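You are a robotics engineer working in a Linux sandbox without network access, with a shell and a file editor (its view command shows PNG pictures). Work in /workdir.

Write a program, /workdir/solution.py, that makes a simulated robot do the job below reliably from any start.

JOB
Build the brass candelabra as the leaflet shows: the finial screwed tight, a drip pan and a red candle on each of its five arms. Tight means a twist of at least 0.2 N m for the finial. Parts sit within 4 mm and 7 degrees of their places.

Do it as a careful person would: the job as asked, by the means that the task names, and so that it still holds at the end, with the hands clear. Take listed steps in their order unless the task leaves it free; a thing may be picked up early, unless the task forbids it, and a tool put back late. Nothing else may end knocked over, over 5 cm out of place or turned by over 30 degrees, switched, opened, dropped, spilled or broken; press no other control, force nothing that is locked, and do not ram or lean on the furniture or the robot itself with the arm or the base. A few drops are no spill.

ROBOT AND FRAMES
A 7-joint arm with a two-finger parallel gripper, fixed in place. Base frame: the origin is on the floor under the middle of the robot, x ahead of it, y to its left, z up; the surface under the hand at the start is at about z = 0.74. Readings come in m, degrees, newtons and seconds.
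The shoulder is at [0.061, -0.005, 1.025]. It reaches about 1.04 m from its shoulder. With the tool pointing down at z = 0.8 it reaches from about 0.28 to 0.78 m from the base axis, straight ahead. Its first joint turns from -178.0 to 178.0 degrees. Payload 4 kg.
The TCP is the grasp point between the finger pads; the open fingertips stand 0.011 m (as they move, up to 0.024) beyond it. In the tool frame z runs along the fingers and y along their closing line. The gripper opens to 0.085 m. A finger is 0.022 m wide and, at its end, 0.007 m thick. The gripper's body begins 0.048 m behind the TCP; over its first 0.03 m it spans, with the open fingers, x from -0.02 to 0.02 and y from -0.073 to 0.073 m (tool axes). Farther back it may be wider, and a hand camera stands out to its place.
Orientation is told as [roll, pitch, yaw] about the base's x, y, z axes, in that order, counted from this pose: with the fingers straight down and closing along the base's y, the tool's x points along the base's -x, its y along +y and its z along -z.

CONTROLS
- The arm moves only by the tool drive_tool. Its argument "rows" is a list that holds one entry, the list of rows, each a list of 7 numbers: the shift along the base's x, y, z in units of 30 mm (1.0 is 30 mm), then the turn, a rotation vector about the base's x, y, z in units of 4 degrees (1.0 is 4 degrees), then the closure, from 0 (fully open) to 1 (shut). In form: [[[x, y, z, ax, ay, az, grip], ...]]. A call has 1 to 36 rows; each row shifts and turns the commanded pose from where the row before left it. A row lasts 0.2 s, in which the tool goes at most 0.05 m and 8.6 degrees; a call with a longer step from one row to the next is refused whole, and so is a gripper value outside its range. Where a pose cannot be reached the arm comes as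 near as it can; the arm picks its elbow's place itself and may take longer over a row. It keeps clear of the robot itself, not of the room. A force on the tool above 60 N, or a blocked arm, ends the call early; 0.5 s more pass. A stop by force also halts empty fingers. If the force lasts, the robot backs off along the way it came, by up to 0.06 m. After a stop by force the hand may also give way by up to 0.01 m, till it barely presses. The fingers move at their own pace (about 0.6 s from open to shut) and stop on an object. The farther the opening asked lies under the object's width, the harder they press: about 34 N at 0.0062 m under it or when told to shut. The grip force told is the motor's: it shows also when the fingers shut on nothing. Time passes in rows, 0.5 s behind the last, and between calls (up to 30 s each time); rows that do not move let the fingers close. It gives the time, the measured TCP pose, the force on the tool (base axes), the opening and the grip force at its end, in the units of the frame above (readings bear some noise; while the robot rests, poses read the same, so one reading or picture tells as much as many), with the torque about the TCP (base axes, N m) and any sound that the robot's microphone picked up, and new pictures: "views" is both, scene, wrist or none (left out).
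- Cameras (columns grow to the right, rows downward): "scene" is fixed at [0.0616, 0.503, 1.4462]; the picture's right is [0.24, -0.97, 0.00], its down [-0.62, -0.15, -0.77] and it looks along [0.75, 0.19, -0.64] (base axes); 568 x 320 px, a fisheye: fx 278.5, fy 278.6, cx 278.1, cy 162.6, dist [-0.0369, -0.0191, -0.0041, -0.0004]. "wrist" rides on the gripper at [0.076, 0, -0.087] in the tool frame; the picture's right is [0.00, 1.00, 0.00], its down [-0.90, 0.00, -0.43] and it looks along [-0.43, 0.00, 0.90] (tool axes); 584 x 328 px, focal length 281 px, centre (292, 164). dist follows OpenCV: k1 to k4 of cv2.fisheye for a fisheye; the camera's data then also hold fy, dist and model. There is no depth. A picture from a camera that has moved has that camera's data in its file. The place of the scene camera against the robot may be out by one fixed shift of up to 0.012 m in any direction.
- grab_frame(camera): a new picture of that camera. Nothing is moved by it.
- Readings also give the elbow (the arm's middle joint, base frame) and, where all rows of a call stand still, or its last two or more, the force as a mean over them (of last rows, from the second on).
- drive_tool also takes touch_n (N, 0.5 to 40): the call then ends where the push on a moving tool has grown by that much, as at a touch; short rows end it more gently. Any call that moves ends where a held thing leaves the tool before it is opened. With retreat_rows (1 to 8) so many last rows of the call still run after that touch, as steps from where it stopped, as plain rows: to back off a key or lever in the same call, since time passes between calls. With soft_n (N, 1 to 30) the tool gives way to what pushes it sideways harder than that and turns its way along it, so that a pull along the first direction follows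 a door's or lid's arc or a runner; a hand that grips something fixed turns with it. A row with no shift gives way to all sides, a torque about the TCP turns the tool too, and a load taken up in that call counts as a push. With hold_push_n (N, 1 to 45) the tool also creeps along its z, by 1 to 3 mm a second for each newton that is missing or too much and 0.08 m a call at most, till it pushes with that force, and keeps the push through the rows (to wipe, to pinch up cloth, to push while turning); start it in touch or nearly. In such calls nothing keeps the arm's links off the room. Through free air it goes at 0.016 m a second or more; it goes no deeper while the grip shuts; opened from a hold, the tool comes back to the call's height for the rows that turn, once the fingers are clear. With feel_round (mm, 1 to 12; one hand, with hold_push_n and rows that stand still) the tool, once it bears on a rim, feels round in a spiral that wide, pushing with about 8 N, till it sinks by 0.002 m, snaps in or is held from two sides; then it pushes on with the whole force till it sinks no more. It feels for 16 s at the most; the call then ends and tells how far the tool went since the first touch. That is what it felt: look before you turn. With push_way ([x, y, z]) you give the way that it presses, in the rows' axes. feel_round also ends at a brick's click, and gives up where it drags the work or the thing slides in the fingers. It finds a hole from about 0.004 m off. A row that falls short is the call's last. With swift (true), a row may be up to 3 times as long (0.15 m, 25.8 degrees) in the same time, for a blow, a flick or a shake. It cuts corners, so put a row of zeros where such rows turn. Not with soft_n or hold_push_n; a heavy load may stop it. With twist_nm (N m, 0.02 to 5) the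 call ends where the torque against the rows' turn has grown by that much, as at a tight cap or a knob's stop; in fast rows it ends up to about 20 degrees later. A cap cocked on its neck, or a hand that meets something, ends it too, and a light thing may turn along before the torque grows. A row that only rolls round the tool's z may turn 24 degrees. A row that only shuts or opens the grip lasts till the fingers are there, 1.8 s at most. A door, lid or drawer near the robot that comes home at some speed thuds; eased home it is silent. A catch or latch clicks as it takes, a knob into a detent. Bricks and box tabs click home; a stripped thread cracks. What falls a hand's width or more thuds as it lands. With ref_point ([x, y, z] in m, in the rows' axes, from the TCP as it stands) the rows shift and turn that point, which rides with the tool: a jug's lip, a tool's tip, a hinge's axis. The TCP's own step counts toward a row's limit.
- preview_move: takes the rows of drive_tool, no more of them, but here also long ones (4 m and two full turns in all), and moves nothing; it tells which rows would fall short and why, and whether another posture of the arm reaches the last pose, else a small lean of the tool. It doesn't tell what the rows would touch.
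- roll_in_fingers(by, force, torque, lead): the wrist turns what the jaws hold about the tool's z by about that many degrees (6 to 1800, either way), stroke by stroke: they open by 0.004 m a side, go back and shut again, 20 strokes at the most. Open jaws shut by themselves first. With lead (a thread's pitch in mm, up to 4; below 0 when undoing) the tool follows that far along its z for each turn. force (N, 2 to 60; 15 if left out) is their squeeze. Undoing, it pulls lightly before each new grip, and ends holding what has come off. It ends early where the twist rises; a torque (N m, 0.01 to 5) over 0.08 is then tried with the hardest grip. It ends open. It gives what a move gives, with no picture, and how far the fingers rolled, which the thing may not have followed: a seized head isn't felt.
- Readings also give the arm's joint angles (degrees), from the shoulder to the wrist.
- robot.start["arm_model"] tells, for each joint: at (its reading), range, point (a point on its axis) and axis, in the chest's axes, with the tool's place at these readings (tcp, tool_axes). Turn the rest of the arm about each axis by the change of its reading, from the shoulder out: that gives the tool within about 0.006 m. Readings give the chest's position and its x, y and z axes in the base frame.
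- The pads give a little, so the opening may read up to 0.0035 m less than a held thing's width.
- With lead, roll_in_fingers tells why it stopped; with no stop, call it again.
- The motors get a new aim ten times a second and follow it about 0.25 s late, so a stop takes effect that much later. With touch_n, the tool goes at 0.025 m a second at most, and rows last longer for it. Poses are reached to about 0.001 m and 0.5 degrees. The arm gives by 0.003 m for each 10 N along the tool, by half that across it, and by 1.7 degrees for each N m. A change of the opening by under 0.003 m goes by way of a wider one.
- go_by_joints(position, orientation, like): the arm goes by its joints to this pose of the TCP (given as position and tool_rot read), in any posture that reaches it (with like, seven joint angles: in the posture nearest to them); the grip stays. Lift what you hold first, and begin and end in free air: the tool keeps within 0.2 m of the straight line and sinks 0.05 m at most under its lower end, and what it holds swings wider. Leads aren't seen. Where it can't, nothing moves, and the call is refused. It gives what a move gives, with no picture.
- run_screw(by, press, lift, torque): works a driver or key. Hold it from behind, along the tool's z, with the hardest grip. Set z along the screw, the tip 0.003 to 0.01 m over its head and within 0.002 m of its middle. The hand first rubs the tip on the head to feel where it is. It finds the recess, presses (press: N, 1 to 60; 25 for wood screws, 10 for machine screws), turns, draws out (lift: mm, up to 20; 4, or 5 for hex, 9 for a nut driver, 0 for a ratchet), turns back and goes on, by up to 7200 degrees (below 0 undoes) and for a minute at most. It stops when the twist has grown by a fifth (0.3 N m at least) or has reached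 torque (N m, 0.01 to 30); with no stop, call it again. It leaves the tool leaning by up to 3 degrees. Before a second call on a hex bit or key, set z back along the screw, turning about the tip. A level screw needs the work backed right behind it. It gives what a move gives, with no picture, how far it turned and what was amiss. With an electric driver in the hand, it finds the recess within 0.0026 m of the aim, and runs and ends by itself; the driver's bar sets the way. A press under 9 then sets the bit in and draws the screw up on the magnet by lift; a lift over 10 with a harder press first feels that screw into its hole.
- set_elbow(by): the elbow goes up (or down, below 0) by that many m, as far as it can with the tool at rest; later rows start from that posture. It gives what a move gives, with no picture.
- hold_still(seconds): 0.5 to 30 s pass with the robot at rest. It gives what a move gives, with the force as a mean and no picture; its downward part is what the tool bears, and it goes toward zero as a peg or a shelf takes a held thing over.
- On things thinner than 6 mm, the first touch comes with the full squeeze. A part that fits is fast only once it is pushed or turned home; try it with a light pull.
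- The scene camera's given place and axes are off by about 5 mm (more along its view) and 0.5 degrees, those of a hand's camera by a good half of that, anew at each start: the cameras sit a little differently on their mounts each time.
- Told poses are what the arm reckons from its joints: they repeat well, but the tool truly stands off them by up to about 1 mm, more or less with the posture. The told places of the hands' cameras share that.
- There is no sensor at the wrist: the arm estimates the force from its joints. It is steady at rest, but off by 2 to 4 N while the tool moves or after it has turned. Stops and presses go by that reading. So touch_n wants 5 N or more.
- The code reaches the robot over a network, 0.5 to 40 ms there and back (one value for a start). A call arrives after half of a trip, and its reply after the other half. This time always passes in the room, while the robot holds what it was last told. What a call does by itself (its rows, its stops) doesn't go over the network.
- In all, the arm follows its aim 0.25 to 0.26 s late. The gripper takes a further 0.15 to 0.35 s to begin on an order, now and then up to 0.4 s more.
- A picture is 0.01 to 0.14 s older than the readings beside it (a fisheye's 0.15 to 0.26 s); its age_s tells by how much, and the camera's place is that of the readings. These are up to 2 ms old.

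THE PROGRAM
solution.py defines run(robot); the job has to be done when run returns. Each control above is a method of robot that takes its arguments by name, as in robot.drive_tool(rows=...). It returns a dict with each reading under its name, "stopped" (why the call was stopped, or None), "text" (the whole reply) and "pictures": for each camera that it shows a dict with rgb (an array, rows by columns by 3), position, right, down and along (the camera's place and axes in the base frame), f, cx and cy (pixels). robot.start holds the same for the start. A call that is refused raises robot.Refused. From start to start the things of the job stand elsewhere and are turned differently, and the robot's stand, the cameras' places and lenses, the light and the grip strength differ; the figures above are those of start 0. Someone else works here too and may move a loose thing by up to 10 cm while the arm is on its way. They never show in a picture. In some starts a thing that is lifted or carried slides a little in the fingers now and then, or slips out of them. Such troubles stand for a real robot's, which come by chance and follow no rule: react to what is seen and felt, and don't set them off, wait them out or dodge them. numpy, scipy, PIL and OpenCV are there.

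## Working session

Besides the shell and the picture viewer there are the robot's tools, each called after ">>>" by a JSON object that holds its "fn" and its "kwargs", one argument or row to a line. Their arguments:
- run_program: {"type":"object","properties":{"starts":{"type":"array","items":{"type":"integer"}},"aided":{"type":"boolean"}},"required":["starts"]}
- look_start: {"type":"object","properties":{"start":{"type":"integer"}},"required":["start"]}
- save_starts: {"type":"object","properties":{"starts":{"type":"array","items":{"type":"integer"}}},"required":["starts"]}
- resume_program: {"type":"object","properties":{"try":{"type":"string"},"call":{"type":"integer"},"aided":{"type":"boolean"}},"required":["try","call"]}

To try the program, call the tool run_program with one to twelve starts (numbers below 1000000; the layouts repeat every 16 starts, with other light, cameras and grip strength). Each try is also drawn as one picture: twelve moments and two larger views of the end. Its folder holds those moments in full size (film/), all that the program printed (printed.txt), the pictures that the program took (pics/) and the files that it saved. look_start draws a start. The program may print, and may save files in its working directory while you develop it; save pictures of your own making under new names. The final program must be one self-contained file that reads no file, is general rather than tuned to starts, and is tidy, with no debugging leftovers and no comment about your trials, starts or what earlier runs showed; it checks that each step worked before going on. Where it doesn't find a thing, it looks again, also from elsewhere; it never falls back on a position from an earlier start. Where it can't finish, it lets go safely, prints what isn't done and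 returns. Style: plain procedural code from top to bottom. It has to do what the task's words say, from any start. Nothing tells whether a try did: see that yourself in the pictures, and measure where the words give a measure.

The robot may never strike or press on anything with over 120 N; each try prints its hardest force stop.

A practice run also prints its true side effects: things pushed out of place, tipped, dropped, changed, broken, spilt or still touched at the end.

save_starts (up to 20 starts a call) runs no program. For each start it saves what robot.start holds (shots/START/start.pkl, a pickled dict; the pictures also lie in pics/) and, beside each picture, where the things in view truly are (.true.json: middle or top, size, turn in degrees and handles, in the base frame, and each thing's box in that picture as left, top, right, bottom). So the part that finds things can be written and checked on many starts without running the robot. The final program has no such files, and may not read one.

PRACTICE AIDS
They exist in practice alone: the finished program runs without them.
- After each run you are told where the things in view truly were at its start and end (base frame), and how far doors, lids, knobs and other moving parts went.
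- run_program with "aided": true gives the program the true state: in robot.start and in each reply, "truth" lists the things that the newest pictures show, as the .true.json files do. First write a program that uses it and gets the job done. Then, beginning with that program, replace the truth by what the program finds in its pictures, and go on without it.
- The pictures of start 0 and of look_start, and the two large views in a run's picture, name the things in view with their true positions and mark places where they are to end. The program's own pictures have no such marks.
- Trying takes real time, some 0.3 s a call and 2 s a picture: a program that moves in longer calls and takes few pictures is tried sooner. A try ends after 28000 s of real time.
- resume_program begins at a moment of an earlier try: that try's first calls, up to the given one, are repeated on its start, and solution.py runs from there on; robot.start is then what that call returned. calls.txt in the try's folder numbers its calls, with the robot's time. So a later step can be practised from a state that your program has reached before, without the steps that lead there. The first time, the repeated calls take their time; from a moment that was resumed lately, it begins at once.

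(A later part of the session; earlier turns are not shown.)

>>> {"fn": "run_program", "kwargs": {
  "starts": [16,17,18,19,20,22,24,26,28,29,30,31],
  "aided": true
}}

```text
start 16: the program ran to its end; ended at 1245 s after 637 calls; force stops 0; side effects: none; picture: runs/017_start16/film.png
truly, at the start (base frame, m): candelabra foot middle [0.303, 0.576, 0.837], turned -55.0 degrees; thick baluster middle [0.188, 0.428, 0.767], turned -45.0 degrees; five socket hub middle [0.134, 0.475, 0.751], turned -66.0 degrees; hub cover middle [0.231, 0.335, 0.745], turned -24.0 degrees; slim baluster middle [0.275, 0.446, 0.762], turned -39.0 degrees; candelabra arm middle [0.054, 0.802, 0.791], turned 46.0 degrees; drip pan middle [0.401, 0.487, 0.745], turned -68.0 degrees; dinner candle middle [0.489, 0.453, 0.803], turned -36.0 degrees; candelabra arm middle [0.088, 0.769, 0.791], turned 46.0 degrees; drip pan middle [0.455, 0.367, 0.745], turned -60.0 degrees; dinner candle middle [0.528, 0.426, 0.803], turned -36.0 degrees; candelabra arm middle [0.121, 0.737, 0.791], turned 46.0 degrees; drip pan middle [0.539, 0.275, 0.745], turned -63.0 degrees; dinner candle middle [0.566, 0.398, 0.803], turned -36.0 degrees; candelabra arm middle [0.155, 0.704, 0.791], turned 46.0 degrees; drip pan middle [0.31, 0.288, 0.745], turned -46.0 degrees
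truly, at the end (base frame, m): candelabra foot middle [0.303, 0.576, 0.837], turned -55.0 degrees; five socket hub middle [0.303, 0.576, 0.842], turned -125.0 degrees; hub cover middle [0.303, 0.576, 0.87], turned -150.0 degrees; slim baluster middle [0.304, 0.576, 0.898], turned -90.0 degrees; candelabra arm middle [0.229, 0.599, 0.846], turned 163.0 degrees; drip pan middle [0.3, 0.699, 0.864], turned -144.0 degrees; dinner candle middle [0.301, 0.699, 0.92], turned 45.0 degrees; candelabra arm middle [0.35, 0.514, 0.847], turned -53.0 degrees; drip pan middle [0.419, 0.616, 0.864], turned -104.0 degrees; dinner candle middle [0.42, 0.617, 0.92], turned 42.0 degrees; candelabra arm middle [0.376, 0.601, 0.847], turned 19.0 degrees; drip pan middle [0.377, 0.477, 0.864], turned -71.0 degrees; dinner candle middle [0.186, 0.612, 0.92], turned 54.0 degrees; candelabra arm middle [0.259, 0.512, 0.847], turned -125.0 degrees; drip pan middle [0.186, 0.612, 0.864], turned -97.0 degrees; dinner candle middle [0.377, 0.478, 0.92], turned 28.0 degrees
Setback: the way was blocked.
Setback: the pan slipped out of the fingers.
Setback: the pan slipped out of the fingers.
The candelabra is built.
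mounted 21 tight True time 1245.0

start 17: the program ran to its end; ended at 1014 s after 512 calls; force stops 0; side effects: none; picture: runs/017_start17/film.png
truly, at the start (base frame, m): candelabra foot middle [0.325, 0.555, 0.837], turned -36.0 degrees; thick baluster middle [0.205, 0.505, 0.767], turned -56.0 degrees; five socket hub middle [0.141, 0.447, 0.751], turned -17.0 degrees; hub cover middle [0.221, 0.359, 0.745], turned -77.0 degrees; slim baluster middle [0.283, 0.435, 0.762], turned -72.0 degrees; candelabra arm middle [0.063, 0.811, 0.791], turned 47.0 degrees; drip pan middle [0.351, 0.395, 0.745], turned -30.0 degrees; dinner candle middle [0.493, 0.451, 0.803], turned -42.0 degrees; candelabra arm middle [0.097, 0.779, 0.791], turned 47.0 degrees; drip pan middle [0.485, 0.34, 0.745], turned -34.0 degrees; dinner candle middle [0.528, 0.42, 0.803], turned -42.0 degrees; candelabra arm middle [0.132, 0.747, 0.791], turned 47.0 degrees; drip pan middle [0.561, 0.245, 0.745], turned -51.0 degrees; dinner candle middle [0.563, 0.389, 0.803], turned -42.0 degrees; candelabra arm middle [0.167, 0.716, 0.791], turned 47.0 degrees; drip pan middle [0.316, 0.304, 0.745], turned -65.0 degrees
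truly, at the end (base frame, m): candelabra foot middle [0.325, 0.555, 0.837], turned -36.0 degrees; five socket hub middle [0.325, 0.554, 0.842], turned -49.0 degrees; hub cover middle [0.325, 0.555, 0.87], turned -45.0 degrees; slim baluster middle [0.325, 0.555, 0.898], turned 176.0 degrees; candelabra arm middle [0.249, 0.571, 0.847], turned 167.0 degrees; drip pan middle [0.313, 0.677, 0.864], turned -65.0 degrees; dinner candle middle [0.313, 0.677, 0.92], turned 42.0 degrees; candelabra arm middle [0.376, 0.496, 0.847], turned -48.0 degrees; drip pan middle [0.205, 0.58, 0.864], turned -18.0 degrees; dinner candle middle [0.437, 0.604, 0.92], turned 24.0 degrees; candelabra arm middle [0.396, 0.585, 0.847], turned 23.0 degrees; drip pan middle [0.262, 0.448, 0.864], turned -28.0 degrees; dinner candle middle [0.205, 0.581, 0.92], turned 47.0 degrees; candelabra arm middle [0.285, 0.487, 0.847], turned -121.0 degrees; drip pan middle [0.438, 0.603, 0.864], turned -136.0 degrees; dinner candle middle [0.406, 0.462, 0.92], turned 27.0 degrees
The candelabra is built.
mounted 21 tight True time 1014.3

start 18: the program ran to its end; ended at 1572 s after 699 calls; force stops 0; side effects: none; picture: runs/017_start18/film.png
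truly, at the start (base frame, m): candelabra foot middle [0.343, 0.552, 0.837], turned -40.0 degrees; thick baluster middle [0.189, 0.527, 0.767], turned -12.0 degrees; five socket hub middle [0.112, 0.46, 0.751], turned -45.0 degrees; hub cover middle [0.252, 0.369, 0.745], turned -30.0 degrees; slim baluster middle [0.247, 0.461, 0.762], turned -75.0 degrees; drip pan middle [0.419, 0.383, 0.745], turned -37.0 degrees; dinner candle middle [0.487, 0.461, 0.803], turned -45.0 degrees; drip pan middle [0.497, 0.343, 0.745], turned -53.0 degrees; dinner candle middle [0.52, 0.428, 0.803], turned -45.0 degrees; drip pan middle [0.563, 0.266, 0.745], turned -21.0 degrees; dinner candle middle [0.554, 0.395, 0.803], turned -45.0 degrees; drip pan middle [0.341, 0.234, 0.745], turned -73.0 degrees; dinner candle middle [0.587, 0.361, 0.803], turned -45.0 degrees; candelabra arm middle [0.181, 0.675, 0.791], turned 45.0 degrees; drip pan middle [0.468, 0.19, 0.745], turned -33.0 degrees; dinner candle middle [0.62, 0.328, 0.803], turned -45.0 degrees
truly, at the end (base frame, m): candelabra foot middle [0.343, 0.552, 0.837], turned -40.0 degrees; five socket hub middle [0.342, 0.553, 0.842], turned -40.0 degrees; hub cover middle [0.343, 0.553, 0.87], turned -124.0 degrees; slim baluster middle [0.342, 0.552, 0.898], turned -5.0 degrees; candelabra arm middle [0.313, 0.481, 0.847], turned -112.0 degrees; drip pan middle [0.447, 0.618, 0.864], turned 5.0 degrees; dinner candle middle [0.437, 0.474, 0.92], turned -160.0 degrees; candelabra arm middle [0.408, 0.594, 0.847], turned 32.0 degrees; drip pan middle [0.313, 0.672, 0.864], turned -51.0 degrees; dinner candle middle [0.447, 0.618, 0.92], turned -119.0 degrees; candelabra arm middle [0.324, 0.628, 0.847], turned 104.0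 degrees; drip pan middle [0.219, 0.562, 0.864], turned 6.0 degrees; dinner candle middle [0.313, 0.673, 0.92], turned 42.0 degrees; candelabra arm middle [0.402, 0.503, 0.847], turned -40.0 degrees; drip pan middle [0.437, 0.474, 0.864], turned 104.0 degrees; dinner candle middle [0.22, 0.562, 0.92], turned 47.0 degrees
Setback: the arm slipped out of the fingers.
Setback: the cover slipped out of the fingers.
Not done: tightening the finial
mounted 21 tight False time 1571.8

start 19: the program ran to its end; ended at 1151 s after 565 calls; force stops 0; side effects: none; picture: runs/017_start19/film.png
truly, at the start (base frame, m): candelabra foot middle [0.327, 0.544, 0.837], turned -53.0 degrees; thick baluster middle [0.193, 0.575, 0.767], turned -47.0 degrees; five socket hub middle [0.127, 0.451, 0.751], turned -84.0 degrees; hub cover middle [0.227, 0.392, 0.745], turned -63.0 degrees; slim baluster middle [0.35, 0.365, 0.762], turned -27.0 degrees; candelabra arm middle [0.043, 0.793, 0.791], turned 44.0 degrees; drip pan middle [0.429, 0.376, 0.745], turned -48.0 degrees; dinner candle middle [0.487, 0.46, 0.803], turned -41.0 degrees; candelabra arm middle [0.076, 0.759, 0.791], turned 44.0 degrees; drip pan middle [0.49, 0.31, 0.745], turned -45.0 degrees; dinner candle middle [0.522, 0.429, 0.803], turned -41.0 degrees; candelabra arm middle [0.109, 0.726, 0.791], turned 44.0 degrees; drip pan middle [0.564, 0.24, 0.745], turned -32.0 degrees; dinner candle middle [0.558, 0.399, 0.803], turned -41.0 degrees; candelabra arm middle [0.142, 0.692, 0.791], turned 44.0 degrees; drip pan middle [0.36, 0.279, 0.745], turned -60.0 degrees
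truly, at the end (base frame, m): candelabra foot middle [0.327, 0.544, 0.837], turned -53.0 degrees; five socket hub middle [0.326, 0.544, 0.842], turned -87.0 degrees; hub cover middle [0.327, 0.544, 0.87], turned 40.0 degrees; slim baluster middle [0.327, 0.544, 0.898], turned -96.0 degrees; candelabra arm middle [0.254, 0.517, 0.847], turned -159.0 degrees; drip pan middle [0.393, 0.648, 0.864], turned -80.0 degrees; dinner candle middle [0.394, 0.647, 0.92], turned -115.0 degrees; candelabra arm middle [0.401, 0.524, 0.847], turned -15.0 degrees; drip pan middle [0.445, 0.512, 0.864], turned -51.0 degrees; dinner candle middle [0.249, 0.64, 0.92], turned 41.0 degrees; candelabra arm middle [0.369, 0.609, 0.847], turned 57.0 degrees; drip pan middle [0.33, 0.421, 0.864], turned -23.0 degrees; dinner candle middle [0.445, 0.512, 0.92], turned 33.0 degrees; candelabra arm middle [0.328, 0.467, 0.846], turned -89.0 degrees; drip pan middle [0.249, 0.64, 0.864], turned -77.0 degrees; dinner candle middle [0.211, 0.5, 0.92], turned 48.0 degrees
Setback: things are no longer as they were round the thick.
The candelabra is built.
mounted 21 tight True time 1150.5

start 20: the program ran to its end; ended at 1018 s after 508 calls; force stops 0; side effects: none; picture: runs/017_start20/film.png
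truly, at the start (base frame, m): candelabra foot middle [0.321, 0.572, 0.837], turned -57.0 degrees; thick baluster middle [0.207, 0.508, 0.767], turned -47.0 degrees; five socket hub middle [0.152, 0.459, 0.751], turned -53.0 degrees; hub cover middle [0.225, 0.347, 0.745], turned -12.0 degrees; slim baluster middle [0.296, 0.372, 0.762], turned -40.0 degrees; candelabra arm middle [0.076, 0.812, 0.791], turned 50.0 degrees; drip pan middle [0.371, 0.412, 0.745], turned -47.0 degrees; dinner candle middle [0.497, 0.447, 0.803], turned -48.0 degrees; candelabra arm middle [0.112, 0.782, 0.791], turned 50.0 degrees; drip pan middle [0.481, 0.324, 0.745], turned -23.0 degrees; dinner candle middle [0.528, 0.411, 0.803], turned -48.0 degrees; candelabra arm middle [0.148, 0.751, 0.791], turned 50.0 degrees; drip pan middle [0.555, 0.219, 0.745], turned -38.0 degrees; dinner candle middle [0.559, 0.376, 0.803], turned -48.0 degrees; candelabra arm middle [0.183, 0.721, 0.791], turned 50.0 degrees; drip pan middle [0.352, 0.256, 0.745], turned -66.0 degrees
truly, at the end (base frame, m): candelabra foot middle [0.321, 0.572, 0.837], turned -57.0 degrees; five socket hub middle [0.321, 0.572, 0.842], turned -107.0 degrees; hub cover middle [0.322, 0.572, 0.87], turned -136.0 degrees; slim baluster middle [0.322, 0.572, 0.898], turned -113.0 degrees; candelabra arm middle [0.243, 0.57, 0.847], turned -179.0 degrees; drip pan middle [0.419, 0.646, 0.864], turned -109.0 degrees; dinner candle middle [0.419, 0.646, 0.92], turned 36.0 degrees; candelabra arm middle [0.385, 0.527, 0.847], turned -35.0 degrees; drip pan middle [0.28, 0.688, 0.864], turned -47.0 degrees; dinner candle middle [0.281, 0.688, 0.92], turned 53.0 degrees; candelabra arm middle [0.383, 0.619, 0.847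], turned 37.0 degrees; drip pan middle [0.285, 0.453, 0.864], turned -31.0 degrees; dinner candle middle [0.422, 0.502, 0.92], turned 29.0 degrees; candelabra arm middle [0.298, 0.497, 0.847], turned -107.0 degrees; drip pan middle [0.422, 0.501, 0.864], turned 89.0 degrees; dinner candle middle [0.198, 0.57, 0.92], turned 55.0 degrees
The candelabra is built.
mounted 21 tight True time 1018.5

start 22: the program ran to its end; ended at 949 s after 467 calls; force stops 0; side effects: none; picture: runs/017_start22/film.png
truly, at the start (base frame, m): candelabra foot middle [0.317, 0.559, 0.837], turned -39.0 degrees; thick baluster middle [0.164, 0.435, 0.767], turned -18.0 degrees; five socket hub middle [0.101, 0.51, 0.751], turned -40.0 degrees; hub cover middle [0.288, 0.327, 0.745], turned -40.0 degrees; slim baluster middle [0.279, 0.412, 0.762], turned -47.0 degrees; candelabra arm middle [0.093, 0.795, 0.791], turned 52.0 degrees; drip pan middle [0.428, 0.414, 0.745], turned -32.0 degrees; dinner candle middle [0.452, 0.508, 0.803], turned -44.0 degrees; candelabra arm middle [0.13, 0.766, 0.791], turned 52.0 degrees; drip pan middle [0.49, 0.31, 0.745], turned -32.0 degrees; dinner candle middle [0.486, 0.475, 0.803], turned -44.0 degrees; candelabra arm middle [0.167, 0.737, 0.791], turned 52.0 degrees; drip pan middle [0.559, 0.242, 0.745], turned -48.0 degrees; dinner candle middle [0.52, 0.442, 0.803], turned -44.0 degrees; candelabra arm middle [0.204, 0.708, 0.791], turned 52.0 degrees; drip pan middle [0.333, 0.234, 0.745], turned -18.0 degrees
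truly, at the end (base frame, m): candelabra foot middle [0.29, 0.516, 0.837], turned -37.0 degrees; five socket hub middle [0.29, 0.516, 0.843], turned 48.0 degrees; hub cover middle [0.288, 0.327, 0.745], turned -40.0 degrees; slim baluster middle [0.03, 0.61, 0.762], turned 170.0 degrees; candelabra arm middle [0.281, 0.439, 0.842], turned -96.0 degrees; drip pan middle [0.39, 0.33, 0.745], turned 80.0 degrees; dinner candle middle [0.452, 0.508, 0.803], turned -44.0 degrees; candelabra arm middle [0.122, 0.756, 0.789], turned 52.0 degrees; drip pan middle [0.49, 0.31, 0.745], turned -32.0 degrees; dinner candle middle [0.486, 0.475, 0.803], turned -44.0 degrees; candelabra arm middle [0.166, 0.737, 0.791], turned 52.0 degrees; dinner candle middle [0.52, 0.442, 0.803], turned -44.0 degrees; candelabra arm middle [0.36, 0.484, 0.844], turned -24.0 degrees; drip pan middle [0.333, 0.234, 0.745], turned -18.0 degrees; candelabra arm middle [0.214, 0.5, 0.845], turned -168.0 degrees; drip pan middle [0.431, 0.255, 0.745], turned -34.0 degrees
Setback: the arm slipped out of the fingers.
Setback: there was no room to grip the arm.
Setback: there was no room to grip the arm.
Setback: there was no room to grip the arm.
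Setback: there was no room to grip the arm.
Setback: there was no room to grip the arm.
Not done: arms (3 of 5 on), hub cover (0 of 1 on), slim baluster (0 of 1 on), finial (0 of 1 on), drip pans (0 of 5 on), candles (0 of 5 on), tightening the finial
mounted 6 tight False time 949.0

start 24: the program ran to its end; ended at 825 s after 397 calls; force stops 0; side effects: none; picture: runs/017_start24/film.png
truly, at the start (base frame, m): candelabra foot middle [0.326, 0.534, 0.837], turned -43.0 degrees; thick baluster middle [0.116, 0.539, 0.767], turned -63.0 degrees; five socket hub middle [0.207, 0.48, 0.751], turned -45.0 degrees; hub cover middle [0.154, 0.405, 0.745], turned -25.0 degrees; slim baluster middle [0.23, 0.377, 0.762], turned -37.0 degrees; candelabra arm middle [0.105, 0.798, 0.791], turned 43.0 degrees; drip pan middle [0.366, 0.374, 0.745], turned -53.0 degrees; dinner candle middle [0.534, 0.463, 0.803], turned -51.0 degrees; candelabra arm middle [0.137, 0.764, 0.791], turned 43.0 degrees; drip pan middle [0.472, 0.333, 0.745], turned -53.0 degrees; dinner candle middle [0.564, 0.426, 0.803], turned -51.0 degrees; candelabra arm middle [0.169, 0.729, 0.791], turned 43.0 degrees; drip pan middle [0.601, 0.247, 0.745], turned -69.0 degrees; dinner candle middle [0.593, 0.39, 0.803], turned -51.0 degrees; candelabra arm middle [0.201, 0.695, 0.791], turned 43.0 degrees; drip pan middle [0.333, 0.266, 0.745], turned -47.0 degrees
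truly, at the end (base frame, m): candelabra foot middle [0.326, 0.534, 0.837], turned -43.0 degrees; five socket hub middle [0.326, 0.534, 0.842], turned -170.0 degrees; hub cover middle [0.154, 0.405, 0.745], turned -25.0 degrees; slim baluster middle [0.23, 0.377, 0.762], turned -37.0 degrees; candelabra arm middle [0.122, 0.732, 0.801], turned 60.0 degrees; drip pan middle [0.366, 0.374, 0.745], turned -53.0 degrees; dinner candle middle [0.534, 0.463, 0.803], turned -51.0 degrees; candelabra arm middle [0.136, 0.762, 0.791], turned 44.0 degrees; drip pan middle [0.472, 0.333, 0.745], turned -53.0 degrees; dinner candle middle [0.564, 0.426, 0.803], turned -51.0 degrees; candelabra arm middle [0.168, 0.728, 0.791], turned 44.0 degrees; drip pan middle [0.601, 0.247, 0.745], turned -69.0 degrees; dinner candle middle [0.593, 0.39, 0.803], turned -51.0 degrees; candelabra arm middle [0.201, 0.694, 0.791], turned 44.0 degrees; drip pan middle [0.333, 0.266, 0.745], turned -47.0 degrees; dinner candle middle [0.622, 0.353, 0.803], turned -51.0 degrees
Setback: the arm slipped out of the fingers.
Setback: there was no room to grip the arm.
Setback: there was no room to grip the arm.
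Setback: there was no room to grip the arm.
Setback: there was no room to grip the arm.
Setback: there was no room to grip the arm.
Not done: arms (1 of 5 on), hub cover (0 of 1 on), slim baluster (0 of 1 on), finial (0 of 1 on), drip pans (0 of 5 on), candles (0 of 5 on), tightening the finial
mounted 4 tight False time 824.6

start 26: the program ran to its end; ended at 1266 s after 656 calls; force stops 0; side effects: none; picture: runs/017_start26/film.png
truly, at the start (base frame, m): candelabra foot middle [0.337, 0.564, 0.837], turned -41.0 degrees; thick baluster middle [0.239, 0.482, 0.767], turned -16.0 degrees; five socket hub middle [0.163, 0.444, 0.751], turned -49.0 degrees; hub cover middle [0.245, 0.335, 0.745], turned -62.0 degrees; slim baluster middle [0.286, 0.425, 0.762], turned -39.0 degrees; candelabra arm middle [0.056, 0.804, 0.791], turned 41.0 degrees; drip pan middle [0.386, 0.426, 0.745], turned -26.0 degrees; dinner candle middle [0.513, 0.427, 0.803], turned -50.0 degrees; candelabra arm middle [0.086, 0.768, 0.791], turned 41.0 degrees; drip pan middle [0.453, 0.358, 0.745], turned -43.0 degrees; dinner candle middle [0.543, 0.391, 0.803], turned -50.0 degrees; candelabra arm middle [0.117, 0.732, 0.791], turned 41.0 degrees; drip pan middle [0.566, 0.238, 0.745], turned -43.0 degrees; dinner candle middle [0.574, 0.355, 0.803], turned -50.0 degrees; candelabra arm middle [0.147, 0.696, 0.791], turned 41.0 degrees; drip pan middle [0.353, 0.3, 0.745], turned -16.0 degrees
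truly, at the end (base frame, m): candelabra foot middle [0.337, 0.564, 0.837], turned -41.0 degrees; five socket hub middle [0.336, 0.564, 0.842], turned -132.0 degrees; hub cover middle [0.336, 0.564, 0.87], turned 175.0 degrees; slim baluster middle [0.337, 0.564, 0.898], turned -108.0 degrees; candelabra arm middle [0.265, 0.595, 0.847], turned 156.0 degrees; drip pan middle [0.223, 0.613, 0.864], turned -2.0 degrees; dinner candle middle [0.349, 0.687, 0.92], turned 45.0 degrees; candelabra arm middle [0.376, 0.497, 0.847], turned -59.0 degrees; drip pan middle [0.348, 0.687, 0.864], turned -78.0 degrees; dinner candle middle [0.457, 0.59, 0.92], turned 28.0 degrees; candelabra arm middle [0.412, 0.58, 0.847], turned 12.0 degrees; drip pan middle [0.255, 0.471, 0.864], turned 70.0 degrees; dinner candle middle [0.224, 0.613, 0.92], turned 51.0 degrees; candelabra arm middle [0.285, 0.506, 0.847], turned -132.0 degrees; drip pan middle [0.457, 0.59, 0.864], turned -87.0 degrees; dinner candle middle [0.399, 0.458, 0.92], turned 23.0 degrees
Setback: the fingers did not get hold of the pan.
Setback: the pan slipped out of the fingers.
Setback: the pan slipped out of the fingers.
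The candelabra is built.
mounted 21 tight True time 1265.7

start 28: the program ran to its end; ended at 1687 s after 803 calls; force stops 0; side effects: none; picture: runs/017_start28/film.png
truly, at the start (base frame, m): candelabra foot middle [0.33, 0.555, 0.837], turned -37.0 degrees; thick baluster middle [0.139, 0.552, 0.767], turned -60.0 degrees; five socket hub middle [0.165, 0.435, 0.751], turned -15.0 degrees; hub cover middle [0.275, 0.333, 0.745], turned -60.0 degrees; slim baluster middle [0.346, 0.369, 0.762], turned -17.0 degrees; candelabra arm middle [0.065, 0.814, 0.791], turned 47.0 degrees; drip pan middle [0.45, 0.395, 0.745], turned -35.0 degrees; dinner candle middle [0.533, 0.463, 0.803], turned -48.0 degrees; candelabra arm middle [0.1, 0.782, 0.791], turned 47.0 degrees; drip pan middle [0.494, 0.323, 0.745], turned -51.0 degrees; dinner candle middle [0.565, 0.428, 0.803], turned -48.0 degrees; candelabra arm middle [0.134, 0.749, 0.791], turned 47.0 degrees; drip pan middle [0.595, 0.265, 0.745], turned -42.0 degrees; dinner candle middle [0.597, 0.394, 0.803], turned -48.0 degrees; candelabra arm middle [0.168, 0.717, 0.791], turned 47.0 degrees; drip pan middle [0.386, 0.302, 0.745], turned -24.0 degrees
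truly, at the end (base frame, m): candelabra foot middle [0.33, 0.555, 0.837], turned -37.0 degrees; thick baluster middle [0.33, 0.555, 0.803], turned -15.0 degrees; five socket hub middle [0.331, 0.556, 0.842], turned 33.0 degrees; hub cover middle [0.33, 0.556, 0.87], turned -11.0 degrees; slim baluster middle [0.331, 0.555, 0.898], turned -94.0 degrees; candelabra arm middle [0.303, 0.483, 0.847], turned -111.0 degrees; drip pan middle [0.288, 0.44, 0.864], turned -31.0 degrees; dinner candle middle [0.433, 0.624, 0.92], turned 37.0 degrees; candelabra arm middle [0.391, 0.507, 0.847], turned -38.0 degrees; drip pan middle [0.298, 0.675, 0.864], turned -86.0 degrees; dinner candle middle [0.298, 0.674, 0.92], turned 43.0 degrees; candelabra arm middle [0.395, 0.599, 0.847], turned 33.0 degrees; drip pan middle [0.208, 0.562, 0.864], turned 78.0 degrees; dinner candle middle [0.427, 0.479, 0.92], turned 28.0 degrees; candelabra arm middle [0.31, 0.631, 0.847], turned 105.0 degrees; drip pan middle [0.434, 0.623, 0.864], turned -86.0 degrees
Setback: the arm slipped out of the fingers.
Setback: the fingers did not get hold of the pan.
Setback: the pan slipped out of the fingers.
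The candelabra is built.
mounted 21 tight True time 1687.3

start 29: the program ran to its end; ended at 1035 s after 506 calls; force stops 0; side effects: none; picture: runs/017_start29/film.png
truly, at the start (base frame, m): candelabra foot middle [0.331, 0.543, 0.837], turned -42.0 degrees; thick baluster middle [0.129, 0.521, 0.767], turned -37.0 degrees; five socket hub middle [0.168, 0.439, 0.751], turned -40.0 degrees; hub cover middle [0.249, 0.36, 0.745], turned -44.0 degrees; slim baluster middle [0.291, 0.403, 0.762], turned -20.0 degrees; candelabra arm middle [0.053, 0.796, 0.791], turned 46.0 degrees; drip pan middle [0.4, 0.407, 0.745], turned -31.0 degrees; dinner candle middle [0.524, 0.477, 0.803], turned -44.0 degrees; candelabra arm middle [0.087, 0.764, 0.791], turned 46.0 degrees; drip pan middle [0.503, 0.368, 0.745], turned -49.0 degrees; dinner candle middle [0.558, 0.444, 0.803], turned -44.0 degrees; candelabra arm middle [0.12, 0.731, 0.791], turned 46.0 degrees; drip pan middle [0.569, 0.251, 0.745], turned -20.0 degrees; dinner candle middle [0.591, 0.412, 0.803], turned -44.0 degrees; candelabra arm middle [0.154, 0.698, 0.791], turned 46.0 degrees; drip pan middle [0.391, 0.276, 0.745], turned -55.0 degrees
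truly, at the end (base frame, m): candelabra foot middle [0.331, 0.543, 0.837], turned -42.0 degrees; five socket hub middle [0.331, 0.543, 0.842], turned -9.0 degrees; hub cover middle [0.332, 0.543, 0.87], turned 16.0 degrees; slim baluster middle [0.332, 0.543, 0.898], turned 12.0 degrees; candelabra arm middle [0.261, 0.508, 0.847], turned -153.0 degrees; drip pan middle [0.244, 0.631, 0.864], turned -58.0 degrees; dinner candle middle [0.387, 0.653, 0.92], turned 43.0 degrees; candelabra arm middle [0.407, 0.531, 0.847], turned -9.0 degrees; drip pan middle [0.386, 0.653, 0.864], turned -60.0 degrees; dinner candle middle [0.244, 0.631, 0.92], turned 48.0 degrees; candelabra arm middle [0.366, 0.613, 0.847], turned 63.0 degrees; drip pan middle [0.22, 0.488, 0.864], turned 134.0 degrees; dinner candle middle [0.452, 0.525, 0.92], turned 30.0 degrees; candelabra arm middle [0.343, 0.466, 0.847], turned -81.0 degrees; drip pan middle [0.452, 0.525, 0.864], turned -96.0 degrees; dinner candle middle [0.221, 0.488, 0.92], turned 43.0 degrees
The candelabra is built.
mounted 21 tight True time 1034.6

start 30: the program ran to its end; ended at 1867 s after 903 calls; force stops 0; side effects: none; picture: runs/017_start30/film.png
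truly, at the start (base frame, m): candelabra foot middle [0.297, 0.563, 0.837], turned -46.0 degrees; thick baluster middle [0.155, 0.545, 0.767], turned -44.0 degrees; five socket hub middle [0.148, 0.448, 0.751], turned -41.0 degrees; hub cover middle [0.211, 0.373, 0.745], turned -15.0 degrees; slim baluster middle [0.338, 0.454, 0.762], turned -21.0 degrees; candelabra arm middle [-0.018, 0.739, 0.791], turned 43.0 degrees; drip pan middle [0.373, 0.397, 0.745], turned -51.0 degrees; dinner candle middle [0.5, 0.416, 0.803], turned -37.0 degrees; candelabra arm middle [0.014, 0.705, 0.791], turned 43.0 degrees; drip pan middle [0.479, 0.329, 0.745], turned -47.0 degrees; dinner candle middle [0.538, 0.388, 0.803], turned -37.0 degrees; candelabra arm middle [0.046, 0.671, 0.791], turned 43.0 degrees; drip pan middle [0.533, 0.267, 0.745], turned -34.0 degrees; dinner candle middle [0.575, 0.36, 0.803], turned -37.0 degrees; candelabra arm middle [0.078, 0.637, 0.791], turned 43.0 degrees; drip pan middle [0.31, 0.328, 0.745], turned -46.0 degrees
truly, at the end (base frame, m): candelabra foot middle [0.356, 0.542, 0.837], turned -46.0 degrees; thick baluster middle [0.356, 0.541, 0.803], turned -143.0 degrees; five socket hub middle [0.355, 0.541, 0.842], turned -116.0 degrees; hub cover middle [0.356, 0.542, 0.87], turned -141.0 degrees; slim baluster middle [0.356, 0.542, 0.898], turned -168.0 degrees; candelabra arm middle [0.278, 0.552, 0.847], turned 172.0 degrees; drip pan middle [0.464, 0.598, 0.864], turned -95.0 degrees; dinner candle middle [0.464, 0.599, 0.92], turned -124.0 degrees; candelabra arm middle [0.411, 0.487, 0.847], turned -44.0 degrees; drip pan middle [0.443, 0.456, 0.864], turned -47.0 degrees; dinner candle middle [0.334, 0.663, 0.92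], turned 41.0 degrees; candelabra arm middle [0.424, 0.578, 0.847], turned 28.0 degrees; drip pan middle [0.301, 0.431, 0.864], turned -24.0 degrees; dinner candle middle [0.444, 0.456, 0.92], turned 20.0 degrees; candelabra arm middle [0.321, 0.472, 0.847], turned -116.0 degrees; drip pan middle [0.334, 0.663, 0.864], turned -112.0 degrees
Setback: the finial slipped out of the fingers.
Setback: the cover slipped out of the fingers.
Setback: the slim slipped out of the fingers.
Setback: the slim slipped out of the fingers.
The candelabra is built.
mounted 21 tight True time 1866.6

start 31: the program ran to its end; ended at 1438 s after 731 calls; force stops 0; side effects: none; picture: runs/017_start31/film.png
truly, at the start (base frame, m): candelabra foot middle [0.32, 0.576, 0.837], turned -15.0 degrees; thick baluster middle [0.123, 0.522, 0.767], turned -47.0 degrees; five socket hub middle [0.201, 0.477, 0.751], turned -66.0 degrees; hub cover middle [0.277, 0.321, 0.745], turned -56.0 degrees; slim baluster middle [0.241, 0.406, 0.762], turned -23.0 degrees; candelabra arm middle [0.1, 0.828, 0.791], turned 42.0 degrees; drip pan middle [0.392, 0.406, 0.745], turned -48.0 degrees; dinner candle middle [0.502, 0.476, 0.803], turned -58.0 degrees; candelabra arm middle [0.132, 0.793, 0.791], turned 42.0 degrees; drip pan middle [0.461, 0.338, 0.745], turned -54.0 degrees; dinner candle middle [0.528, 0.437, 0.803], turned -58.0 degrees; candelabra arm middle [0.163, 0.758, 0.791], turned 42.0 degrees; drip pan middle [0.544, 0.202, 0.745], turned -37.0 degrees; dinner candle middle [0.553, 0.397, 0.803], turned -58.0 degrees; candelabra arm middle [0.194, 0.722, 0.791], turned 42.0 degrees; drip pan middle [0.374, 0.293, 0.745], turned -48.0 degrees
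truly, at the end (base frame, m): candelabra foot middle [0.32, 0.576, 0.837], turned -16.0 degrees; five socket hub middle [0.32, 0.575, 0.842], turned -114.0 degrees; hub cover middle [0.321, 0.576, 0.87], turned -157.0 degrees; slim baluster middle [0.32, 0.576, 0.898], turned -65.0 degrees; candelabra arm middle [0.243, 0.584, 0.846], turned 174.0 degrees; drip pan middle [0.426, 0.638, 0.864], turned -111.0 degrees; dinner candle middle [0.427, 0.638, 0.92], turned 15.0 degrees; candelabra arm middle [0.378, 0.524, 0.847], turned -41.0 degrees; drip pan middle [0.294, 0.695, 0.864], turned 46.0 degrees; dinner candle middle [0.294, 0.696, 0.92], turned 46.0 degrees; candelabra arm middle [0.387, 0.615, 0.847], turned 30.0 degrees; drip pan middle [0.197, 0.588, 0.864], turned 145.0 degrees; dinner candle middle [0.412, 0.494, 0.92], turned 28.0 degrees; candelabra arm middle [0.289, 0.504, 0.847], turned -114.0 degrees; drip pan middle [0.411, 0.493, 0.864], turned -69.0 degrees; dinner candle middle [0.197, 0.589, 0.92], turned 52.0 degrees
Setback: the pan slipped out of the fingers.
Setback: the pan slipped out of the fingers.
Setback: the way was blocked.
Setback: the fingers did not get hold of the pan.
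The candelabra is built.
mounted 21 tight True time 1438.4
```

```bash
cd /workdir && ls && wc -l src/*.py && ls runs | tail -30 && cat lg.sh mk.sh
```

```text
__pycache__
cal0.pkl
cal0.py
cal1.pkl
cal1.py
chk.py
chk2.py
chk3.py
dev.py
ds
ed.py
lg.sh
lint.py
mk.sh
mock.py
mont.py
pics
rect.py
runs
sh.py
shots
shp0.py
shp1.py
shp2.py
solution.py
src
src_013
src_015
start0
t1.py
t10.py
t11.py
t12.py
t13.py
t14.py
t15.py
t16.py
t17.py
t18.py
t19.py
t2.py
t3.py
t4.py
t5.py
t6.py
t7.py
t8.py
t9.py
v
     1 src/armmodel.py
    92 src/geo.py
    19 src/ik.py
   230 src/p1_shapes.py
   226 src/p2_vision.py
   222 src/p3_find.py
   265 src/p4_move.py
   241 src/p5_survey.py
   403 src/p6_grip.py
   493 src/p7_job.py
    11 src/x1.py
    19 src/x2.py
    29 src/x3.py
    18 src/x4.py
    24 src/x5.py
    31 src/x6.py
    63 src/x7.py
     9 src/x8.py
    13 src/x9.py
    48 src/xlib.py
   117 src/z_debug.py
  2574 total
015_start3
015_start4
015_start5
015_start6
015_start7
015_start9
016_start0
016_start1
016_start11
016_start14
016_start15
016_start2
016_start3
016_start4
016_start5
016_start6
016_start7
016_start9
017_start16
017_start17
017_start18
017_start19
017_start20
017_start22
017_start24
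017_start26
017_start28
017_start29
017_start30
017_start31
# usage: lg.sh run from to
grep -v '> travel\|< show' /workdir/runs/$1/log.txt | awk -v a=${2:-0} -v b=${3:-99999} '$1>=a && $1<=b' | sed 's/  */ /g; s/stopped in row \([0-9]*\): the force on the tool changed.*F/TOUCH \1 F/; s/ call / c/; s/look \([0-9]*\)_[a-z_]*/pic\1/' | cut -c1-${4:-170}
cd /workdir; if [ "$1" = final ]; then cat src/p[0-9]*.py > solution.py; else cat src/p[0-9]*.py src/z_debug.py > solution.py; fi; python -m py_compile solution.py && wc -l solution.py
```

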